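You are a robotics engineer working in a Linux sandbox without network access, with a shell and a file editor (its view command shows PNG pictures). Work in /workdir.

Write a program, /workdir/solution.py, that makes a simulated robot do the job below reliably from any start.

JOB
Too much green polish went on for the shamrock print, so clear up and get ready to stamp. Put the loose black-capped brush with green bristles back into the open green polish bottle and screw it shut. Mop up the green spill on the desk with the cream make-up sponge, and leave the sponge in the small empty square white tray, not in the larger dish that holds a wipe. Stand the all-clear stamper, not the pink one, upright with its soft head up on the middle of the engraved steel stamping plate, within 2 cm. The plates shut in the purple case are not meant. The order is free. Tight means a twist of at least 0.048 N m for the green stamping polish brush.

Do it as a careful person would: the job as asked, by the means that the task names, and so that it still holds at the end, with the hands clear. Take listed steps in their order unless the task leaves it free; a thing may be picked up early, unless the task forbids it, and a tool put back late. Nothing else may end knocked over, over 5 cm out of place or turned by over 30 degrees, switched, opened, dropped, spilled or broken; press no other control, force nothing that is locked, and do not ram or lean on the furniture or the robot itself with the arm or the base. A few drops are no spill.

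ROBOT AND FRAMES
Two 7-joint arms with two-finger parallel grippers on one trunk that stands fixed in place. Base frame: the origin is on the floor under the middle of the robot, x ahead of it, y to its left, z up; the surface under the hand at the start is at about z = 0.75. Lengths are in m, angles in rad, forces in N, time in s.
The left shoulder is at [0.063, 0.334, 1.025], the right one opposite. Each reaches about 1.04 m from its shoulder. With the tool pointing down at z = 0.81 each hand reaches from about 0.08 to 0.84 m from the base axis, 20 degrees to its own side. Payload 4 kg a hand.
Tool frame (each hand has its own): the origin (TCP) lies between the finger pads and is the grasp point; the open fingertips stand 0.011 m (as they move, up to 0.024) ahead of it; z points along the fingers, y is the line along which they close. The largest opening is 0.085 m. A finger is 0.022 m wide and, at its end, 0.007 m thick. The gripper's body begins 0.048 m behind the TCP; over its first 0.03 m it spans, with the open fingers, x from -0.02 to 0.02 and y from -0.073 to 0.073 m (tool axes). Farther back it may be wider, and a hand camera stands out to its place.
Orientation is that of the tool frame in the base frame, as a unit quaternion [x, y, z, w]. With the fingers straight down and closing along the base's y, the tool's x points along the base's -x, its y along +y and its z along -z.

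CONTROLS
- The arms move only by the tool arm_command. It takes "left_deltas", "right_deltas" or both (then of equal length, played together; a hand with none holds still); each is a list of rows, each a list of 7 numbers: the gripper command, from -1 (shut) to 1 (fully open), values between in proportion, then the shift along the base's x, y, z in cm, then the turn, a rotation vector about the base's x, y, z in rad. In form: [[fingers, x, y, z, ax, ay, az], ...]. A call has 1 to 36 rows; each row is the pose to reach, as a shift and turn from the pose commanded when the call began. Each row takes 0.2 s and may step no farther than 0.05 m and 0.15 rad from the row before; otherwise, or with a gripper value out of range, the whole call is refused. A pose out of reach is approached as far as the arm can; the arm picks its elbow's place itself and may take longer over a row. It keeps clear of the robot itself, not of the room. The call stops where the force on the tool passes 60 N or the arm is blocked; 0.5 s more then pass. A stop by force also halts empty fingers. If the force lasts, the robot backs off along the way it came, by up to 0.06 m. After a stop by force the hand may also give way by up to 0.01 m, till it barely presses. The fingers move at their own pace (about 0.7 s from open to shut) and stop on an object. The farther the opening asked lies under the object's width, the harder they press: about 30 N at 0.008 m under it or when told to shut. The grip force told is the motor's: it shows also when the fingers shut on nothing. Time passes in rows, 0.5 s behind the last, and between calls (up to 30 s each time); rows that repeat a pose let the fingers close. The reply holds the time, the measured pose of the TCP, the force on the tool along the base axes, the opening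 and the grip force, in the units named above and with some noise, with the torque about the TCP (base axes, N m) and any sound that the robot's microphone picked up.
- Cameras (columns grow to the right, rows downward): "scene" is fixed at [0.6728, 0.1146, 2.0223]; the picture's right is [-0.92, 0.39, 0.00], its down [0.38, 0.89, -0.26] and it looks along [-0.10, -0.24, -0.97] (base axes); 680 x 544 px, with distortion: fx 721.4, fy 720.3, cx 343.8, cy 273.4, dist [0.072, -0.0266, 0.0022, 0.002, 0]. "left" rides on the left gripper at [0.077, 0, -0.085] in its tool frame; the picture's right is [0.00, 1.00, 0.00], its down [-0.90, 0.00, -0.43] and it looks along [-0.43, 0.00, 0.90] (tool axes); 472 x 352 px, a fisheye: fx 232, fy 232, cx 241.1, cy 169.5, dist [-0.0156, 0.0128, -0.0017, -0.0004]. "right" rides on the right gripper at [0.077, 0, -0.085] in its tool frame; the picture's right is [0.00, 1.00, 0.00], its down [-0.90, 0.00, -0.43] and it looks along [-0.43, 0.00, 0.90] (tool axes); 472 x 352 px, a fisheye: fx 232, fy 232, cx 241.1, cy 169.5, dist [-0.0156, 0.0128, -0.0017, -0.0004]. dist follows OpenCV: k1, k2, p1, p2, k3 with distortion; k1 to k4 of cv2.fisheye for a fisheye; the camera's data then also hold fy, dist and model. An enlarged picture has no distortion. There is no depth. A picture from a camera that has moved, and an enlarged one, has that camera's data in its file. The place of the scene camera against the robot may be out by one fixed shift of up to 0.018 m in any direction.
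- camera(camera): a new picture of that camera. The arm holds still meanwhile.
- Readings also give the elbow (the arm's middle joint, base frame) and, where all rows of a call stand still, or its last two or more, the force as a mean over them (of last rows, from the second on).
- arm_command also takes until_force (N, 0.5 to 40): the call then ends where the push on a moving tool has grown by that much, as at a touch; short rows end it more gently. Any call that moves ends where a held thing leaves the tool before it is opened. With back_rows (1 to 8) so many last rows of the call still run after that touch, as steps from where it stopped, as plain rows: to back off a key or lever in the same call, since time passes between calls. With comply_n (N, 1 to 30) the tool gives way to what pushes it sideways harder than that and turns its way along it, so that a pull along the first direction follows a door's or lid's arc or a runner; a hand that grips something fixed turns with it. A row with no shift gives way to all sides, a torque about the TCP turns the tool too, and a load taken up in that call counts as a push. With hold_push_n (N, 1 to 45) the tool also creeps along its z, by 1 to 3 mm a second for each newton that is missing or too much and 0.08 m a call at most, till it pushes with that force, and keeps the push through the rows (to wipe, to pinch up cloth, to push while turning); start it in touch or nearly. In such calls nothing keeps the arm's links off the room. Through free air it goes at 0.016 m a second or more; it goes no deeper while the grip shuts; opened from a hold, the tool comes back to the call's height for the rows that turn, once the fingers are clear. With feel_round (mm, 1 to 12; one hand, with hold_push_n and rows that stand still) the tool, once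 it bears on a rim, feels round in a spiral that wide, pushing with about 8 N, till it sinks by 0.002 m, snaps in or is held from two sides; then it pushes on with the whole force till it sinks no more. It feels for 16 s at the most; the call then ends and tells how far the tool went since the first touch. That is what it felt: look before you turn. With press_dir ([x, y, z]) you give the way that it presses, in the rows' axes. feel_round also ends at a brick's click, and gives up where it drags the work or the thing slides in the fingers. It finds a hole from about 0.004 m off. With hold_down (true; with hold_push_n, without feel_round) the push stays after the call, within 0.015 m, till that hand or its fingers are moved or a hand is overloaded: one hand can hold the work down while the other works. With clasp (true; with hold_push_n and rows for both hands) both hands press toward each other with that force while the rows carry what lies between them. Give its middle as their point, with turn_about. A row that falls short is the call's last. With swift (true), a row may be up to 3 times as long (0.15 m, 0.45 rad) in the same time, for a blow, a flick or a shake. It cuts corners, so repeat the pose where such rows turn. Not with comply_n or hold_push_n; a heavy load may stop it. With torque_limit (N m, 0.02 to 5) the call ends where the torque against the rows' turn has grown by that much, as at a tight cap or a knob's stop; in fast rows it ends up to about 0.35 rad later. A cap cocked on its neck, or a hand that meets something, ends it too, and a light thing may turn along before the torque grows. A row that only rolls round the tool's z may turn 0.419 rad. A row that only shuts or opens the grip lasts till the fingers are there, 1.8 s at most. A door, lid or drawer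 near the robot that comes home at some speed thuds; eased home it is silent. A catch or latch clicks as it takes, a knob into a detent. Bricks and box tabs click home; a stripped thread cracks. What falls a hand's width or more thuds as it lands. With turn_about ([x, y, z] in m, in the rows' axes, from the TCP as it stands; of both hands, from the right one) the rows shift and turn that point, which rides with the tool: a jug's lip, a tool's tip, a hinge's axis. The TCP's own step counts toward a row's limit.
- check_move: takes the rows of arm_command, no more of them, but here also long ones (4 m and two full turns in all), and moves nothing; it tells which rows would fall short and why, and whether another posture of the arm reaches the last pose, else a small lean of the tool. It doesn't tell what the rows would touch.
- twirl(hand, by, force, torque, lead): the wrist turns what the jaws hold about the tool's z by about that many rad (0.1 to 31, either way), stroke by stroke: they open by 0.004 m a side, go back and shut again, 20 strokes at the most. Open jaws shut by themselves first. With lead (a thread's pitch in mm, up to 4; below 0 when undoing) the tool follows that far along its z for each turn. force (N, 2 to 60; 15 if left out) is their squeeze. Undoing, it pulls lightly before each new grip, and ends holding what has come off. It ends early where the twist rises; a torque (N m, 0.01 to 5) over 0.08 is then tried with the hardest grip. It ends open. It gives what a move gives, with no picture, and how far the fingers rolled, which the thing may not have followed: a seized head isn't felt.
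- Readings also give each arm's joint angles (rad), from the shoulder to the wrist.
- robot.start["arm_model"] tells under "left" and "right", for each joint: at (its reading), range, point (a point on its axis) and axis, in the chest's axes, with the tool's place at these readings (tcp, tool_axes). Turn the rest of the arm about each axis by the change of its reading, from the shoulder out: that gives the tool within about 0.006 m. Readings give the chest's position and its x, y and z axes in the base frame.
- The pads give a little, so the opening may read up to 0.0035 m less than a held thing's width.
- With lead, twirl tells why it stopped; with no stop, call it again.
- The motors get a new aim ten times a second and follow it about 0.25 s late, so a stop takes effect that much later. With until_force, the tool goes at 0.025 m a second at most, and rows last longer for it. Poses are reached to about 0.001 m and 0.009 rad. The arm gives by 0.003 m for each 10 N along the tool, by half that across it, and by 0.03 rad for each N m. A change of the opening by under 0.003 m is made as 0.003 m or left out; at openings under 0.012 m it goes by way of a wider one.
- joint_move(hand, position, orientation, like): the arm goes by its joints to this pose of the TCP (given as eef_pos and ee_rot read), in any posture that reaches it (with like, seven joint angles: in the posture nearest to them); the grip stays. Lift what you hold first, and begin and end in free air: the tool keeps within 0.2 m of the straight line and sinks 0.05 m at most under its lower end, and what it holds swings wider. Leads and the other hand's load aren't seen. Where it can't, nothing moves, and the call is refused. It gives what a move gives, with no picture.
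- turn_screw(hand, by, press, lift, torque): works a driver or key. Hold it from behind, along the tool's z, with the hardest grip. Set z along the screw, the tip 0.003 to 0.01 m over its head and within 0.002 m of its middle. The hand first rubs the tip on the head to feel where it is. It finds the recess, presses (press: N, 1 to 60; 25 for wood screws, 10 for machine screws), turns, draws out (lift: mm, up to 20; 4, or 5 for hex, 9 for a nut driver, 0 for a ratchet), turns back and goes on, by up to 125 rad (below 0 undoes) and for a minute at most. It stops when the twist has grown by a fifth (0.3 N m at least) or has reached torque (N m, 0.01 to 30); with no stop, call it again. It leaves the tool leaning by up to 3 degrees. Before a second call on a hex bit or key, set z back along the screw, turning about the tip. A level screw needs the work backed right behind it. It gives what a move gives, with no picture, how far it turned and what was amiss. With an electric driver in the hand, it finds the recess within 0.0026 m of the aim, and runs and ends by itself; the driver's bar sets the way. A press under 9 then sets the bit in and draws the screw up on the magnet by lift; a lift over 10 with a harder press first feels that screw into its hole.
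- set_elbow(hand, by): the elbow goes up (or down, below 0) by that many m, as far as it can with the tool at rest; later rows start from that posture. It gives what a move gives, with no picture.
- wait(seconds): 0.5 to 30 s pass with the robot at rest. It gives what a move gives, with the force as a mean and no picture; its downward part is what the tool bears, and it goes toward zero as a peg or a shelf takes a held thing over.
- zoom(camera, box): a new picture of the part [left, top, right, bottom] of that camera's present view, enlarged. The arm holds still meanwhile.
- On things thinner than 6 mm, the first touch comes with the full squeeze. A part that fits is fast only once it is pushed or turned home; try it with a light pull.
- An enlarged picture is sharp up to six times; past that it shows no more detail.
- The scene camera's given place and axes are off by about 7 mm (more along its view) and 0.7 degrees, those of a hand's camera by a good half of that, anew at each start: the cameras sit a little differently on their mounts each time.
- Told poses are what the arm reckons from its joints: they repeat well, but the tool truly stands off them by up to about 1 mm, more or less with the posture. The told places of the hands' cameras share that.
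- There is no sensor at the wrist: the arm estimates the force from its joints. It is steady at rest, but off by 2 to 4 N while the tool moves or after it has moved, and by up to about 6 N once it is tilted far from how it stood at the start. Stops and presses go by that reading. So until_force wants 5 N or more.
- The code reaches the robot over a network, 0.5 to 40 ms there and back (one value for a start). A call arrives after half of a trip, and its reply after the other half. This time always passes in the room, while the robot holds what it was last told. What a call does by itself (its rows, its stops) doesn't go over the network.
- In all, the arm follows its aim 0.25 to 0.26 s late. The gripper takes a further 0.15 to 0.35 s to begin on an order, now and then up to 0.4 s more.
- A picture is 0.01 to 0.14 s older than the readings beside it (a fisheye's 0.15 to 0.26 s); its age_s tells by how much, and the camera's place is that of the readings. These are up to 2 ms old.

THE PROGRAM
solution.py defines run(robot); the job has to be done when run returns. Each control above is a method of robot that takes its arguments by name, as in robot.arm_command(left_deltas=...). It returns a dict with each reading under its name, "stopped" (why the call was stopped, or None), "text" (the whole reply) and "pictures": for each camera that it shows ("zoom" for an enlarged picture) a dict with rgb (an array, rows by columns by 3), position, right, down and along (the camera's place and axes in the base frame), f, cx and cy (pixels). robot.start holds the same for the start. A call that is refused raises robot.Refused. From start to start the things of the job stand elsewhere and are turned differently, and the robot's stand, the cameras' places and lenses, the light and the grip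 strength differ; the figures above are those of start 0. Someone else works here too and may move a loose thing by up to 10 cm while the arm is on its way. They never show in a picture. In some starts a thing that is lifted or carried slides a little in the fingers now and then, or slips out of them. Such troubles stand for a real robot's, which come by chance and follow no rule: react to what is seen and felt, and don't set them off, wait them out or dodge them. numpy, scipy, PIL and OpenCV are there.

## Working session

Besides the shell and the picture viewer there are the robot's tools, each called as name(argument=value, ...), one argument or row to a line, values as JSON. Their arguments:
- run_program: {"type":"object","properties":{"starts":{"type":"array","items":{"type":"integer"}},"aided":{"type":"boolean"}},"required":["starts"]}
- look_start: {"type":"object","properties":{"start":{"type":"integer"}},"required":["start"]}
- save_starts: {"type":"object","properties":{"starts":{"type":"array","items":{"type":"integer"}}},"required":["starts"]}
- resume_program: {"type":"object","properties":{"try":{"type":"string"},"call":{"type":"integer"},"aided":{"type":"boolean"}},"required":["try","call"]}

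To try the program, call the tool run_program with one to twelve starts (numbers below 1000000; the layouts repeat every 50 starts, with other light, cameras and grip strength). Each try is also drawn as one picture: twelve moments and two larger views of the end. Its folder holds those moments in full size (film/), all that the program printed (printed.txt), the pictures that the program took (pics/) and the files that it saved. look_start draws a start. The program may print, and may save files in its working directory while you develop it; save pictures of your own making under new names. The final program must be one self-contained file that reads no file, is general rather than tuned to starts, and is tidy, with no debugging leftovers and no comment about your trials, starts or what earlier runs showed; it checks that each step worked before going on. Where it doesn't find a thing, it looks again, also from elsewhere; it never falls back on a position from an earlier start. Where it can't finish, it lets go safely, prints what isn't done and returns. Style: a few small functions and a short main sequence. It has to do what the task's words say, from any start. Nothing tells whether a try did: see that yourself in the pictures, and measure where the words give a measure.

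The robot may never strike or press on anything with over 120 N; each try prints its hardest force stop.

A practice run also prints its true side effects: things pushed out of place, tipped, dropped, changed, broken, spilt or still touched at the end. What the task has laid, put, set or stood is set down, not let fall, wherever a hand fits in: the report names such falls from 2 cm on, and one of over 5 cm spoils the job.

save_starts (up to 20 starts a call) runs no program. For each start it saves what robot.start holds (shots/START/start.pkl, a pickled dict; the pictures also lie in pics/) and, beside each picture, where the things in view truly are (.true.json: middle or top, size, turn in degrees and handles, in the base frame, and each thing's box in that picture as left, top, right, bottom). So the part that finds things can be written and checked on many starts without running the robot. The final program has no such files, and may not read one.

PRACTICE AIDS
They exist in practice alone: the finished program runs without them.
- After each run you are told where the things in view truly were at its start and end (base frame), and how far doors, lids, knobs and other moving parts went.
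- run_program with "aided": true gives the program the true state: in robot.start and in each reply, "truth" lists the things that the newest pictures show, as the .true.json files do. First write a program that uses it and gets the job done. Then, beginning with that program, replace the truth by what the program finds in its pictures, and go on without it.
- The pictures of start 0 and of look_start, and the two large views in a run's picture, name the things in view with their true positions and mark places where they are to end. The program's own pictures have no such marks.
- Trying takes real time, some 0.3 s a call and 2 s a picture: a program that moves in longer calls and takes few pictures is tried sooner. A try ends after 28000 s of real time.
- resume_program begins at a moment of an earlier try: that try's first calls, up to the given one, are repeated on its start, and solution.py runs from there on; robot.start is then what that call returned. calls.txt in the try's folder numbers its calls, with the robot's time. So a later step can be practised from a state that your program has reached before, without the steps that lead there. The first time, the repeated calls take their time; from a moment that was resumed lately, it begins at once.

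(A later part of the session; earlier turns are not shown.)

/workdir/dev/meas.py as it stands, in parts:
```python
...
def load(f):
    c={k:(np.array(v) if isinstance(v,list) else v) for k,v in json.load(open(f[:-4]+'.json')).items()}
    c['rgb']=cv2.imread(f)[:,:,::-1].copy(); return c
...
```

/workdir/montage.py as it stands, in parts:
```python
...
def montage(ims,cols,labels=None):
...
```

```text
truly, parts that move: thirty second key slides from 0 (shut) to 2 (open) mm: -0 at the start, -0 to -0 on the way, -0 at the end; sixty second key slides from 0 (shut) to 2 (open) mm: -0 at the start, -0 to -0 on the way, -0 at the end; polish mixer switch slides from 0 (shut) to 9 (open) mm: 0 at the start, 0 to 0 on the way, 0 at the end; remover pump lid turns from 0 (shut) to 150 (open) degrees: 0.1 at the start, 0.1 to 0.1 on the way, 0.1 at the end; plate case lid turns from 0 (shut) to 110 (open) degrees: -0 at the start, -0 to -0 on the way, -0 at the end; polish mixer cup slides from 0 (shut) to 3 (open) mm: -0 at the start, -0 to -0 on the way, -0 at the end
home left [-0.182, 0.194, -0.41, 1.749, 0.08, 1.218, 0.049] 7.8 None
home right [-0.201, 0.199, -0.436, 1.745, 0.089, 1.222, 0.035] 16.2 None

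start 14: the program ran to its end; ended at 71 s after 45 calls; force stops 0; side effects: none; picture: runs/018_start14/film.png
truly, at the start (base frame, m): stamping polish bottle middle [0.634, -0.122, 0.768], turned -124.0 degrees; make-up sponge middle [0.46, 0.14, 0.761]; bead tray middle [0.516, -0.362, 0.755], turned 41.0 degrees; nail stamper middle [0.637, -0.281, 0.777], turned -179.0 degrees; spring stamping plate middle [0.718, -0.117, 0.753], turned -128.0 degrees; thirty second key middle [0.635, -0.585, 0.829], slid to -0.0 (shut 0.0, open 0.002); emery board middle [0.638, -0.51, 0.752], turned 0.0 degrees; lint-free wipe middle [0.695, 0.182, 0.755], its own corners [[0.659, 0.211, 0.755], [0.669, 0.152, 0.755], [0.73, 0.154, 0.755], [0.72, 0.213, 0.755]], 100% lying open; wipe dish middle [0.69, 0.185, 0.754], turned -86.0 degrees; small glass cup middle [0.77, -0.375, 0.765], turned -90.0 degrees; remover pump lid middle [0.807, 0.19, 0.849], turned to 0.1 degrees (shut 0.0, open 150.0); nail curing lamp middle [0.66, -0.63, 0.789], turned -90.0 degrees; scraper card middle [0.755, 0.048, 0.752], turned -12.0 degrees; sixty second key middle [0.635, -0.675, 0.829], slid to -0.0 (shut 0.0, open 0.002); clean-up brush middle [0.815, -0.409, 0.754], turned -86.0 degrees; remover pump bottle middle [0.811, 0.19, 0.8], turned -90.0 degrees
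truly, at the end (base frame, m): stamping polish bottle middle [0.634, -0.122, 0.768], turned -124.0 degrees; make-up sponge middle [0.46, 0.14, 0.761]; bead tray middle [0.516, -0.362, 0.755], turned 41.0 degrees; nail stamper middle [0.637, -0.281, 0.777], turned -179.0 degrees; spring stamping plate middle [0.718, -0.117, 0.753], turned -128.0 degrees; wipe dish middle [0.69, 0.185, 0.754], turned -86.0 degrees; lint-free wipe middle [0.695, 0.182, 0.755], its own corners [[0.659, 0.211, 0.755], [0.669, 0.152, 0.755], [0.73, 0.154, 0.755], [0.72, 0.213, 0.755]], 100% lying open; small hand towel middle [0.663, 0.338, 0.753], its own corners [[0.563, 0.441, 0.753], [0.557, 0.244, 0.753], [0.756, 0.238, 0.753], [0.762, 0.435, 0.753]], 100% lying open; scraper card middle [0.755, 0.048, 0.752], turned -12.0 degrees; remover pump lid middle [0.807, 0.19, 0.849], turned to 0.1 degrees (shut 0.0, open 150.0); remover pump bottle middle [0.811, 0.19, 0.8], turned -90.0 degrees; flowered table mat middle [0.705, -0.1, 0.751], turned -90.0 degrees; green stamping polish brush middle [0.711, -0.125, 0.762], turned 116.0 degrees; lint roller middle [0.872, 0.23, 0.776], turned -90.0 degrees
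truly, parts that move: thirty second key slides from 0 (shut) to 2 (open) mm: -0 at the start, -0 to -0 on the way, -0 at the end; remover pump lid turns from 0 (shut) to 150 (open) degrees: 0.1 at the start, 0.1 to 0.1 on the way, 0.1 at the end; sixty second key slides from 0 (shut) to 2 (open) mm: -0 at the start, -0 to -0 on the way, -0 at the end; polish mixer switch slides from 0 (shut) to 9 (open) mm: 0 at the start, 0 to 0 on the way, 0 at the end; plate case lid turns from 0 (shut) to 110 (open) degrees: -0 at the start, -0 to -0 on the way, -0 at the end; polish mixer cup slides from 0 (shut) to 3 (open) mm: -0 at the start, -0 to -0 on the way, -0 at the end
home left [-0.185, 0.19, -0.41, 1.752, 0.079, 1.211, 0.056] 7.8 None
home right [-0.208, 0.199, -0.442, 1.745, 0.087, 1.22, 0.042] 15.7 None

start 15: the program ran to its end; ended at 72 s after 45 calls; force stops 0; side effects: none; picture: runs/018_start15/film.png
truly, at the start (base frame, m): stamping polish bottle middle [0.596, -0.028, 0.768], turned -54.0 degrees; make-up sponge middle [0.46, 0.09, 0.761]; bead tray middle [0.375, -0.381, 0.755], turned -60.0 degrees; nail stamper middle [0.822, -0.259, 0.777], turned 11.0 degrees; spring stamping plate middle [0.718, -0.167, 0.753], turned -128.0 degrees; wipe dish middle [0.69, 0.135, 0.754], turned -86.0 degrees; lint-free wipe middle [0.695, 0.132, 0.755], its own corners [[0.659, 0.161, 0.755], [0.669, 0.102, 0.755], [0.73, 0.104, 0.755], [0.72, 0.163, 0.755]], 100% lying open; thirty second key middle [0.635, -0.635, 0.829], slid to -0.0 (shut 0.0, open 0.002); small hand towel middle [0.663, 0.288, 0.753], its own corners [[0.563, 0.391, 0.753], [0.557, 0.194, 0.753], [0.756, 0.188, 0.753], [0.762, 0.385, 0.753]], 100% lying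 open; emery board middle [0.638, -0.56, 0.752], turned 0.0 degrees; remover pump lid middle [0.807, 0.14, 0.849], turned to 0.1 degrees (shut 0.0, open 150.0); small glass cup middle [0.77, -0.425, 0.765], turned -90.0 degrees; green stamping polish brush middle [0.711, -0.175, 0.762], turned 116.0 degrees; scraper card middle [0.755, -0.002, 0.752], turned -12.0 degrees; flowered table mat middle [0.705, -0.15, 0.751], turned -90.0 degrees; remover pump bottle middle [0.811, 0.14, 0.8], turned -90.0 degrees
truly, at the end (base frame, m): stamping polish bottle middle [0.596, -0.028, 0.768], turned -54.0 degrees; make-up sponge middle [0.46, 0.09, 0.761]; bead tray middle [0.375, -0.381, 0.755], turned -60.0 degrees; nail stamper middle [0.822, -0.259, 0.777], turned 11.0 degrees; spring stamping plate middle [0.718, -0.167, 0.753], turned -128.0 degrees; wipe dish middle [0.69, 0.135, 0.754], turned -86.0 degrees; lint-free wipe middle [0.695, 0.132, 0.755], its own corners [[0.659, 0.161, 0.755], [0.669, 0.102, 0.755], [0.73, 0.104, 0.755], [0.72, 0.163, 0.755]], 100% lying open; small hand towel middle [0.663, 0.288, 0.753], its own corners [[0.563, 0.391, 0.753], [0.557, 0.194, 0.753], [0.756, 0.188, 0.753], [0.762, 0.385, 0.753]], 100% lying open; scraper card middle [0.755, -0.002, 0.752], turned -12.0 degrees; remover pump lid middle [0.807, 0.14, 0.849], turned to 0.1 degrees (shut 0.0, open 150.0); remover pump bottle middle [0.811, 0.14, 0.8], turned -90.0 degrees; flowered table mat middle [0.705, -0.15, 0.751], turned -90.0 degrees; green stamping polish brush middle [0.711, -0.175, 0.762], turned 116.0 degrees; lint roller middle [0.872, 0.18, 0.776], turned -90.0 degrees
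truly, parts that move: thirty second key slides from 0 (shut) to 2 (open) mm: -0 at the start, -0 to -0 on the way, -0 at the end; remover pump lid turns from 0 (shut) to 150 (open) degrees: 0.1 at the start, 0.1 to 0.1 on the way, 0.1 at the end; plate case lid turns from 0 (shut) to 110 (open) degrees: -0 at the start, -0 to -0 on the way, -0 at the end; polish mixer switch slides from 0 (shut) to 9 (open) mm: 0 at the start, 0 to 0 on the way, 0 at the end; polish mixer cup slides from 0 (shut) to 3 (open) mm: -0 at the start, -0 to -0 on the way, -0 at the end; sixty second key slides from 0 (shut) to 2 (open) mm: -0 at the start, -0 to -0 on the way, -0 at the end
home left [-0.204, 0.195, -0.442, 1.751, 0.091, 1.215, 0.038] 7.6 None
home right [-0.216, 0.199, -0.452, 1.747, 0.091, 1.218, 0.038] 15.9 None
```

```bash
cd /workdir; ls; ls dev runs runs/018_start4; cat dev/base.py; cat dev/e11.py
```

```text
dev
montage.py
pics
runs
shots
solution.py
start0
view
dev:
base.py
e1.py
e10.py
e11.py
e2.py
e3.py
e4.py
e5.py
e6.py
e7.py
e8.py
e9.py
kin.py
meas.py

runs:
003_start0
004_start1
005_start1
006_start0
007_start0
008_start3
009_start3
010_start3
011_start3
012_start3
013_start3
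014_start3
015_start3
016_start1
017_start1
018_start10
018_start11
018_start12
018_start13
018_start14
018_start15
018_start4
018_start5
018_start6
018_start7
018_start8
018_start9

runs/018_start4:
calls.txt
data.pkl
film
film.png
pics
printed.txt
solution.py
import numpy as np, cv2, pickle
from scipy.spatial.transform import Rotation as Rot
np.set_printoptions(precision=4,suppress=True,linewidth=200)
UP=np.array([0,0,1.]); rad=np.radians
def turn(v): return Rot.from_rotvec(v).as_matrix()
def level(a): return np.array([np.cos(a),np.sin(a),0.])
def wrap(a): return (a+np.pi)%(2*np.pi)-np.pi
def tool(heading, lean=0.0):
    h=level(heading); z=np.sin(lean)*h-np.cos(lean)*UP; x=np.cos(lean)*h+np.sin(lean)*UP
    return np.stack([x,np.cross(z,x),z],1)
def split(R):
    ax=np.cross(-UP,R[:,2]); n=np.linalg.norm(ax)
    swing=ax/max(n,1e-9)*np.arctan2(n,-R[2,2]); x=turn(-swing)@R[:,0]
    return np.arctan2(x[1],x[0]),swing
class Hand:
    last=None
    def __init__(s,robot,side):
        s.r=robot; s.side=side; Hand.last=robot.start; s.sg=1 if side=='left' else -1; s.ahead=-s.sg*0.5; s.gap=s.read('opening')
    def read(s,k): return Hand.last[s.side+'_'+k]
    @property
    def pos(s): return np.array(s.read('eef_pos'))
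    @property
    def rot(s): return Rot.from_quat(s.read('ee_rot')).as_matrix()
    def call(s,name,**kw):
        r=getattr(s.r,name)(**kw); Hand.last={**Hand.last,**r}; return r
    def rows(s,pos,rot,gap,step,spin=0.13):
        p0,R0=s.pos,s.rot
        (a0,s0),(a1,s1)=split(R0),split(rot); da=wrap(a1-s.ahead)-wrap(a0-s.ahead)
        n=int(max(1,np.ceil(np.linalg.norm(pos-p0)/step),np.ceil((abs(da)+np.linalg.norm(s1-s0))/spin)))
        return [(p0+(pos-p0)*t,turn(s0+(s1-s0)*t)@tool(a0+da*t)) for t in np.arange(1,n+1)/n]
    def move(s,pos=None,rot=None,gap=None,step=0.04,hold=0,fine=False,show=False,quiet=False,**kw):
        pos=s.pos if pos is None else np.array(pos,float); rot=s.rot if rot is None else rot
        if gap is not None: s.gap=gap
        g=float(np.clip(s.gap/0.0425-1,-1,1))
        path=s.rows(pos,rot,gap,step); path+=[path[-1]]*hold
        while path:
            part,path=path[:22],path[22:]; p0,R0=s.pos,s.rot
            rows=[[g,*map(float,100*(p-p0)),*map(float,Rot.from_matrix(R@R0.T).as_rotvec())] for p,R in part]
            r=s.call('arm_command',**{s.side+'_deltas':rows},**kw)
            if r['stopped']: break
        if not quiet: print(s.side,'->',pos,'err',(s.pos-pos)*1000,'rot',round(Rot.from_matrix(s.rot@rot.T).magnitude(),4),'F',s.read('wrist_force'),'open',s.read('opening'),s.read('grip_force'),'q',np.round(s.read('joint angles'),2),r['stopped'],r['clock'])
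        if show: print(r['text'])
        if fine:
            for _ in range(3):
                if np.linalg.norm(s.pos-pos)<0.0003: break
                s.move(pos,rot,quiet=quiet)
        return r
    def grip(s,gap):
        s.gap=gap; g=float(np.clip(s.gap/0.0425-1,-1,1))
        s.call('arm_command',**{s.side+'_deltas':[[g,0,0,0,0,0,0]]*2})
        print(s.side,'grip',gap,s.read('opening'),s.read('grip_force'),Hand.last['clock'])
    def home(s):
        p=[0.42,s.sg*0.27,1.02]; R=tool(-s.sg*0.3)
        s.call('joint_move',hand=s.side,position=p,orientation=Rot.from_matrix(R).as_quat().tolist(),like=[0,0.4,-0.3,1.5,0.1,1.3,0])
        print('home',s.side,s.read('joint angles'),Hand.last['clock'],Hand.last['stopped'])
    def shot(s): return s.call('camera',camera=s.side)['pictures'][s.side]
def project(c,P):
    P=np.atleast_2d(P)-c['position']
    X=np.stack([P@c['right'],P@c['down'],P@c['along']],1)
    K=np.array([[c['f'],0,c['cx']],[0,c.get('fy',c['f']),c['cy']],[0,0,1.]])
    if c.get('model')=='fisheye':
        return cv2.fisheye.projectPoints(X[None],np.zeros(3),np.zeros(3),K,np.array(c['dist'],float))[0][0]
    return cv2.projectPoints(X,np.zeros(3),np.zeros(3),K,np.array(c.get('dist',np.zeros(5)),float))[0][:,0]
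def zoom_at(robot,cam,c,P,half):
    u,v=project(c,P)[0]
    H,W=c['rgb'].shape[:2]
    u=np.clip(u,half,W-half); v=np.clip(v,half,H-half)
    return robot.zoom(camera=cam,box=[int(u-half),int(v-half),int(u+half),int(v+half)])['pictures']['zoom']
def truth(reply,name):
    for t in reply.get('truth',[]):
        if t['name']==name: return t
def top_view(c,centre,half,res,z):
    s=np.arange(-half,half,res)+res/2
    X,Y=np.meshgrid(centre[0]+s,centre[1]+s,indexing='ij')
    uv=project(c,np.stack([X,Y,0*X+z],-1).reshape(-1,3)).reshape(*X.shape,2).astype(np.float32)
    return cv2.remap(c['rgb'],uv[...,0],uv[...,1],cv2.INTER_LINEAR)
import json
def reach(h,p,R): return np.linalg.norm(p-0.3095*R[:,2]-[0.063,h.sg*0.334,1.025])
def run(robot):
    L,R=Hand(robot,'left'),Hand(robot,'right')
    rng=np.random.default_rng(int(robot.start['left_eef_pos'][0]*1e4))
    T={}
    def note(r):
        for t in r['truth']:
            if t['name']=='stamping polish bottle' and t['centre'][2]>0.77: continue
            if t['name']=='nail stamper' and t['centre'][2]<0.776: continue
            T[t['name']]=t
    note(robot.start)
    L.home(); R.home()
    D={'survey':{'left':[],'right':[]},'close':{}}
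    def park(h): h.move([0.36,h.sg*0.40,1.05],tool(-h.sg*0.3),quiet=True)
    park(R)
    for h in (L,R):
        y=0.04 if h is L else -0.26
        for p,a,l in [((0.39,y),0,0),((0.56,y),0,0),((0.72,y),0,18),((0.62,-0.1+h.sg*0.04),-h.sg*100,0),((0.60,-0.1+h.sg*0.06),h.sg*90,0)]:
            h.move([*p,0.95],tool(rad(a),rad(l)),hold=1,quiet=True)
            D['survey'][h.side].append(h.shot()); note(Hand.last)
        h.move(h.pos+UP*0.05,quiet=True); park(h)
    D['scene']=robot.camera(camera='scene')['pictures']['scene']
    for name in ['stamping polish bottle','green stamping polish brush','nail stamper','bead tray','make-up sponge']:
        c=np.array(T[name]['centre']); out=np.arctan2(c[1]+0.334,c[0]-0.063)
        a=rad(52) if 'brush' in name else out+rng.uniform(-0.5,0.5)
        p=c+[*rng.uniform(-0.008,0.008,2),0.09]
        for l in range(0,60,3):
            if reach(R,p,tool(a,rad(l)))<0.72: break
        R.move(p,tool(a,rad(l)),gap=0.055,hold=1,quiet=True)
        f=R.shot(); z=zoom_at(robot,'right',f,c,90 if name in('bead tray','green stamping polish brush') else 65)
        D['close'][name]=dict(full=f,zoom=z,lean=l,heading=a)
    D['truth']=T; D['end']=Hand.last['truth']
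    pickle.dump(D,open('data.pkl','wb'))
```

```bash
cd /workdir; cat montage.py; cat > dev/look1.py <<'E'
import pickle,sys,numpy as np,cv2
sys.path.insert(0,'.')
from montage import montage
D=pickle.load(open(f'runs/018_start{sys.argv[1]}/data.pkl','rb'))
ims=[c['rgb'] for s in('left','right') for c in D['survey'][s]]
m=montage(ims,4,[str(i) for i in range(10)])
print(type(m))
from PIL import Image
(Image.fromarray(m) if isinstance(m,np.ndarray) else m).save('view/a.png')
print({k:v for k,v in D['survey']['left'][0].items() if k!='rgb'})
for k,v in D['truth'].items(): print(v)
E
python dev/look1.py 4
```

```text
import sys,cv2,numpy as np
def montage(ims,cols,labels=None):
    h=max(i.shape[0] for i in ims); w=max(i.shape[1] for i in ims)
    rows=(len(ims)+cols-1)//cols
    M=np.zeros((rows*h,cols*w,3),np.uint8)
    for k,i in enumerate(ims):
        if i.ndim==2: i=cv2.cvtColor(i,cv2.COLOR_GRAY2BGR)
        r,c=divmod(k,cols); M[r*h:r*h+i.shape[0],c*w:c*w+i.shape[1]]=i
        if labels: cv2.putText(M,str(labels[k]),(c*w+3,r*h+14),0,0.5,(0,255,255),1)
    return M
if __name__=='__main__':
    out=sys.argv[1]; cols=int(sys.argv[2]); fs=sys.argv[3:]
    cv2.imwrite(out,montage([cv2.imread(f) for f in fs],cols,[f[-28:] for f in fs]))
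<class 'numpy.ndarray'>
{'position': array([0.4661, 0.04  , 1.0344]), 'right': array([ 0.0017, -1.    , -0.0054]), 'down': array([-0.9037, -0.0038,  0.4283]), 'along': array([-0.4283,  0.0041, -0.9037]), 'f': 232.0, 'cx': 241.1, 'cy': 169.5, 'fy': 232.0, 'dist': array([-0.0156,  0.0128, -0.0017, -0.0004]), 'model': 'fisheye', 'age_s': 0.228}
{'name': 'stamping polish bottle', 'centre': [0.614, -0.013, 0.768], 'size': [0.026, 0.026, 0.034], 'yaw': 13.0, 'tilt': 0, 'foot_top_z': [0.752, 0.785]}
{'name': 'make-up sponge', 'centre': [0.46, 0.14, 0.761], 'corners': [[0.48, 0.125, 0.759], [0.466, 0.164, 0.765], [0.44, 0.155, 0.757], [0.455, 0.116, 0.764]], 'top_z': 0.772}
{'name': 'bead tray', 'centre': [0.323, -0.07, 0.755], 'size': [0.06, 0.06, 0.011], 'yaw': 101.0, 'tilt': 0, 'foot_top_z': [0.75, 0.761]}
{'name': 'nail stamper', 'centre': [0.586, -0.109, 0.777], 'size': [0.032, 0.032, 0.05], 'yaw': -10.0, 'tilt': 0, 'foot_top_z': [0.752, 0.802]}
{'name': 'spring stamping plate', 'centre': [0.718, -0.117, 0.753], 'size': [0.125, 0.065, 0.002], 'yaw': -128.0, 'tilt': 0, 'foot_top_z': [0.752, 0.754]}
{'name': 'green stamping polish brush', 'centre': [0.711, -0.125, 0.762], 'size': [0.015, 0.015, 0.048], 'yaw': 116.0, 'tilt': 90, 'foot_top_z': [0.754, 0.769]}
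{'name': 'flowered table mat', 'centre': [0.705, -0.1, 0.751], 'size': [0.435, 0.285, 0.002], 'yaw': -90.0, 'tilt': 0, 'foot_top_z': [0.75, 0.752]}
{'name': 'small glass cup', 'centre': [0.77, -0.375, 0.765], 'size': [0.036, 0.035, 0.03], 'yaw': -90.0, 'tilt': 0, 'foot_top_z': [0.75, 0.78]}
{'name': 'wipe dish', 'centre': [0.69, 0.185, 0.754], 'size': [0.085, 0.085, 0.008], 'yaw': -86.0, 'tilt': 0, 'foot_top_z': [0.75, 0.758]}
{'name': 'lint-free wipe', 'centre': [0.695, 0.182, 0.755], 'corners': [[0.73, 0.154, 0.755], [0.72, 0.213, 0.755], [0.659, 0.211, 0.755], [0.669, 0.152, 0.755]], 'top_z': 0.755, 'own_corners': [[0.659, 0.211, 0.755], [0.669, 0.152, 0.755], [0.73, 0.154, 0.755], [0.72, 0.213, 0.755]], 'lies_open': 1.0}
{'name': 'emery board', 'centre': [0.638, -0.51, 0.752], 'size': [0.178, 0.019, 0.004], 'yaw': 0.0, 'tilt': 0, 'foot_top_z': [0.75, 0.754]}
{'name': 'thirty second key', 'centre': [0.635, -0.585, 0.829], 'handles': [[0.635, -0.585, 0.83]], 'moves': 'slides', 'axis': [0.0, 0.0, -1.0], 'now': -0.0, 'shut_open': [0.0, 0.002]}
{'name': 'small hand towel', 'centre': [0.663, 0.338, 0.753], 'corners': [[0.762, 0.435, 0.753], [0.563, 0.441, 0.753], [0.557, 0.244, 0.753], [0.756, 0.238, 0.753]], 'top_z': 0.754, 'own_corners': [[0.563, 0.441, 0.753], [0.557, 0.244, 0.753], [0.756, 0.238, 0.753], [0.762, 0.435, 0.753]], 'lies_open': 1.0}
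{'name': 'remover pump lid', 'centre': [0.807, 0.19, 0.849], 'handles': [[0.78, 0.19, 0.852]], 'moves': 'turns', 'axis': [0.0, 1.0, 0.0], 'pivot': [0.836, 0.19, 0.851], 'now': 0.1, 'shut_open': [0.0, 150.0]}
{'name': 'scraper card', 'centre': [0.755, 0.048, 0.752], 'size': [0.08, 0.05, 0.001], 'yaw': -12.0, 'tilt': 0, 'foot_top_z': [0.752, 0.752]}
{'name': 'purple stand practice nail', 'centre': [0.42, -0.72, 0.766], 'size': [0.032, 0.032, 0.033], 'yaw': -90.0, 'tilt': 0, 'foot_top_z': [0.75, 0.783]}
{'name': 'sixty second key', 'centre': [0.635, -0.675, 0.829], 'handles': [[0.635, -0.675, 0.83]], 'moves': 'slides', 'axis': [0.0, 0.0, -1.0], 'now': -0.0, 'shut_open': [0.0, 0.002]}
{'name': 'remover pump bottle', 'centre': [0.811, 0.19, 0.8], 'size': [0.056, 0.057, 0.1], 'yaw': -90.0, 'tilt': 0, 'foot_top_z': [0.75, 0.85]}
{'name': 'lint roller', 'centre': [0.872, 0.23, 0.776], 'size': [0.217, 0.051, 0.051], 'yaw': -90.0, 'tilt': 0, 'foot_top_z': [0.75, 0.801], 'handles': [[0.872, 0.286, 0.776]]}
{'name': 'white stamping polish brush', 'centre': [0.94, 0.04, 0.786], 'size': [0.015, 0.015, 0.048], 'yaw': -102.0, 'tilt': 0, 'foot_top_z': [0.762, 0.81]}
{'name': 'black stamping polish brush', 'centre': [0.94, -0.016, 0.786], 'size': [0.015, 0.015, 0.048], 'yaw': -93.0, 'tilt': 0, 'foot_top_z': [0.762, 0.81]}
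{'name': 'gold stamping polish brush', 'centre': [0.94, -0.072, 0.786], 'size': [0.015, 0.015, 0.048], 'yaw': -84.0, 'tilt': 0, 'foot_top_z': [0.762, 0.81]}
{'name': 'red stamping polish brush', 'centre': [0.94, -0.128, 0.786], 'size': [0.015, 0.015, 0.048], 'yaw': -75.0, 'tilt': 0, 'foot_top_z': [0.762, 0.81]}
{'name': 'plate case lid', 'centre': [0.7, 0.52, 0.782], 'handles': [[0.647, 0.52, 0.781]], 'moves': 'turns', 'axis': [0.0, 1.0, 0.0], 'pivot': [0.747, 0.52, 0.781], 'now': -0.0, 'shut_open': [0.0, 110.0]}
{'name': 'clean-up brush', 'centre': [0.815, -0.409, 0.754], 'size': [0.142, 0.008, 0.008], 'yaw': -86.0, 'tilt': 9, 'foot_top_z': [0.749, 0.759]}
{'name': 'polish mixer switch', 'centre': [0.864, -0.426, 0.794], 'handles': [[0.864, -0.426, 0.796]], 'moves': 'slides', 'axis': [0.0, -1.0, 0.0], 'now': 0.0, 'shut_open': [0.0, 0.009]}
{'name': 'nail curing lamp', 'centre': [0.66, -0.63, 0.789], 'size': [0.182, 0.127, 0.078], 'yaw': -90.0, 'tilt': 0, 'foot_top_z': [0.75, 0.828]}
{'name': 'polish mixer cup', 'centre': [0.912, -0.43, 0.801], 'moves': 'slides', 'axis': [0.0, 0.0, -1.0], 'now': -0.0, 'shut_open': [0.0, 0.003]}
{'name': 'polish mixer', 'centre': [0.9, -0.43, 0.772], 'size': [0.084, 0.1, 0.044], 'yaw': -90.0, 'tilt': 0, 'foot_top_z': [0.75, 0.794]}
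```

View /workdir/view/a.png

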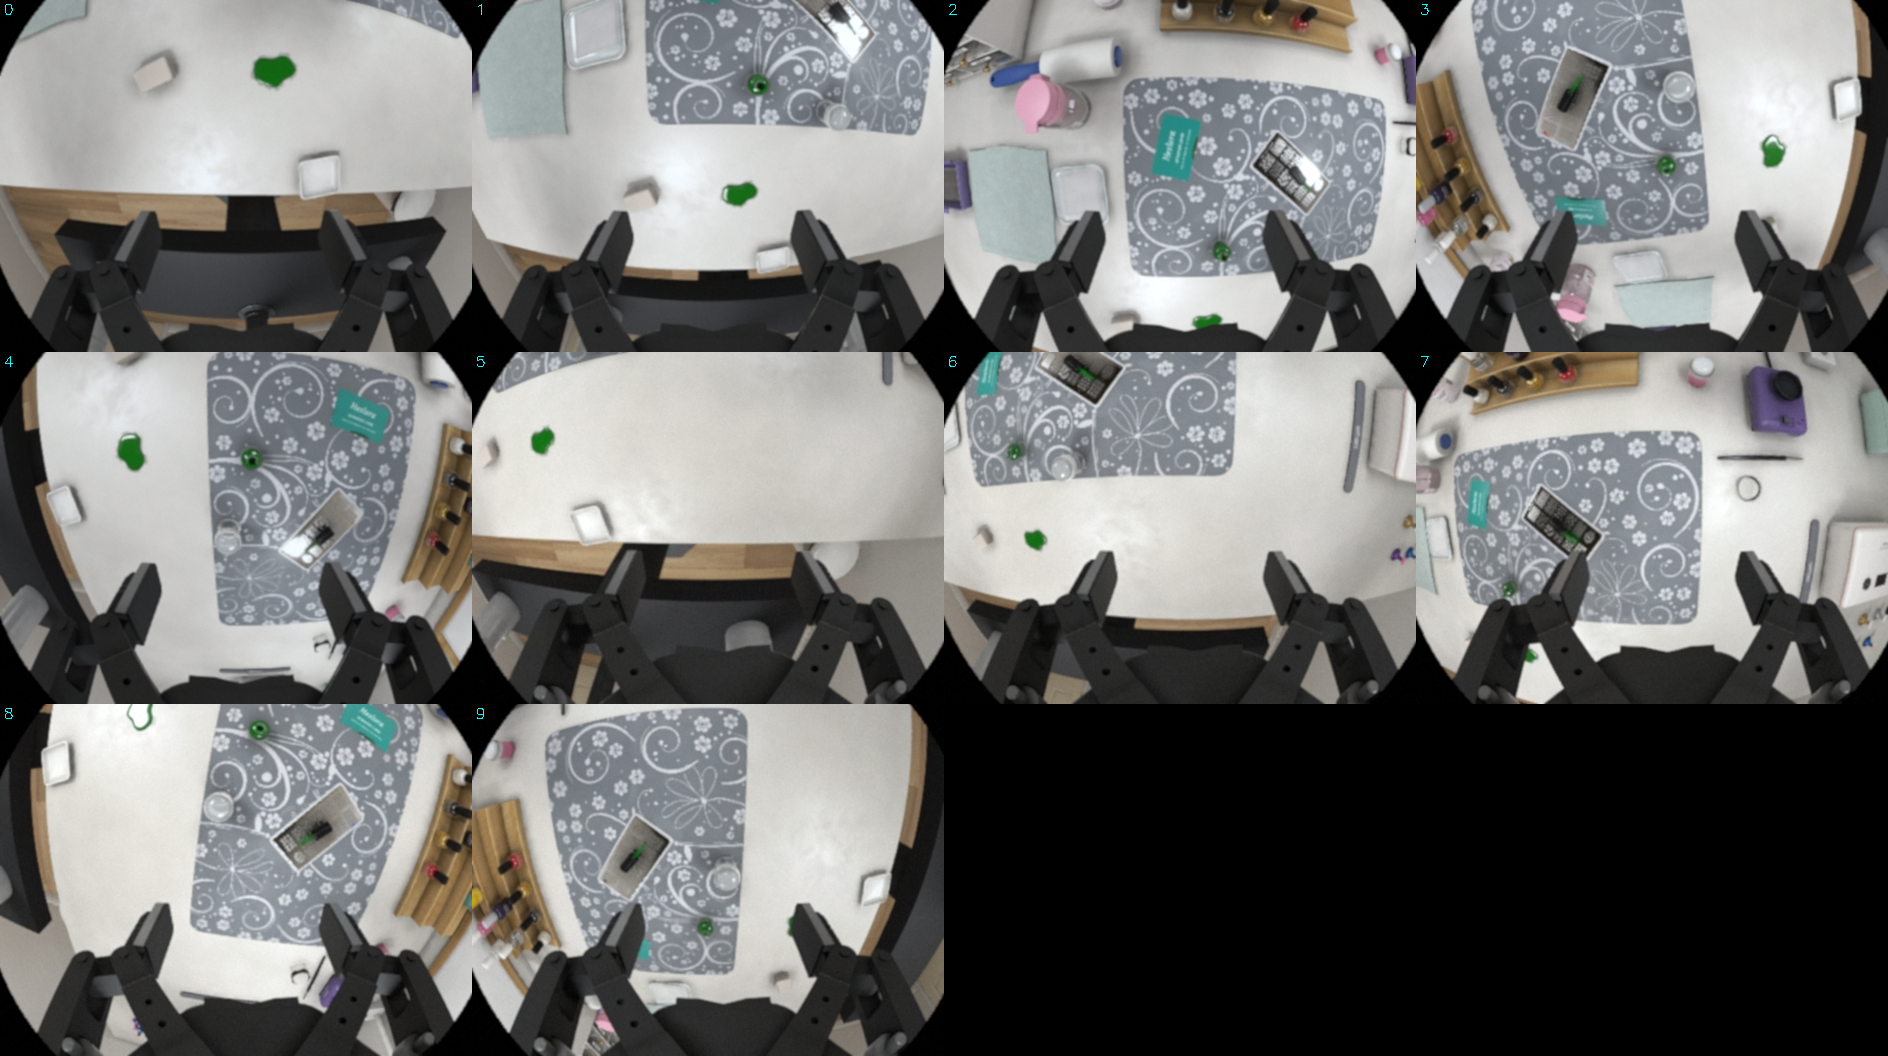

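```bash
cd /workdir; cat > dev/look2.py <<'E'
import pickle,sys,numpy as np,cv2
sys.path.insert(0,'.')
from montage import montage
name=sys.argv[1]; ims=[];lab=[]
for s in range(4,16):
    D=pickle.load(open(f'runs/018_start{s}/data.pkl','rb'))
    c=D['close'][name]; ims.append(c['zoom']['rgb'][...,::-1]); lab.append(f"{s} l{c['lean']}")
cv2.imwrite('view/a.png',montage(ims,4,lab))
E
python dev/look2.py 'nail stamper'; cp view/a.png view/b.png; python dev/look2.py 'stamping polish bottle'
```

```text
(no output)
```

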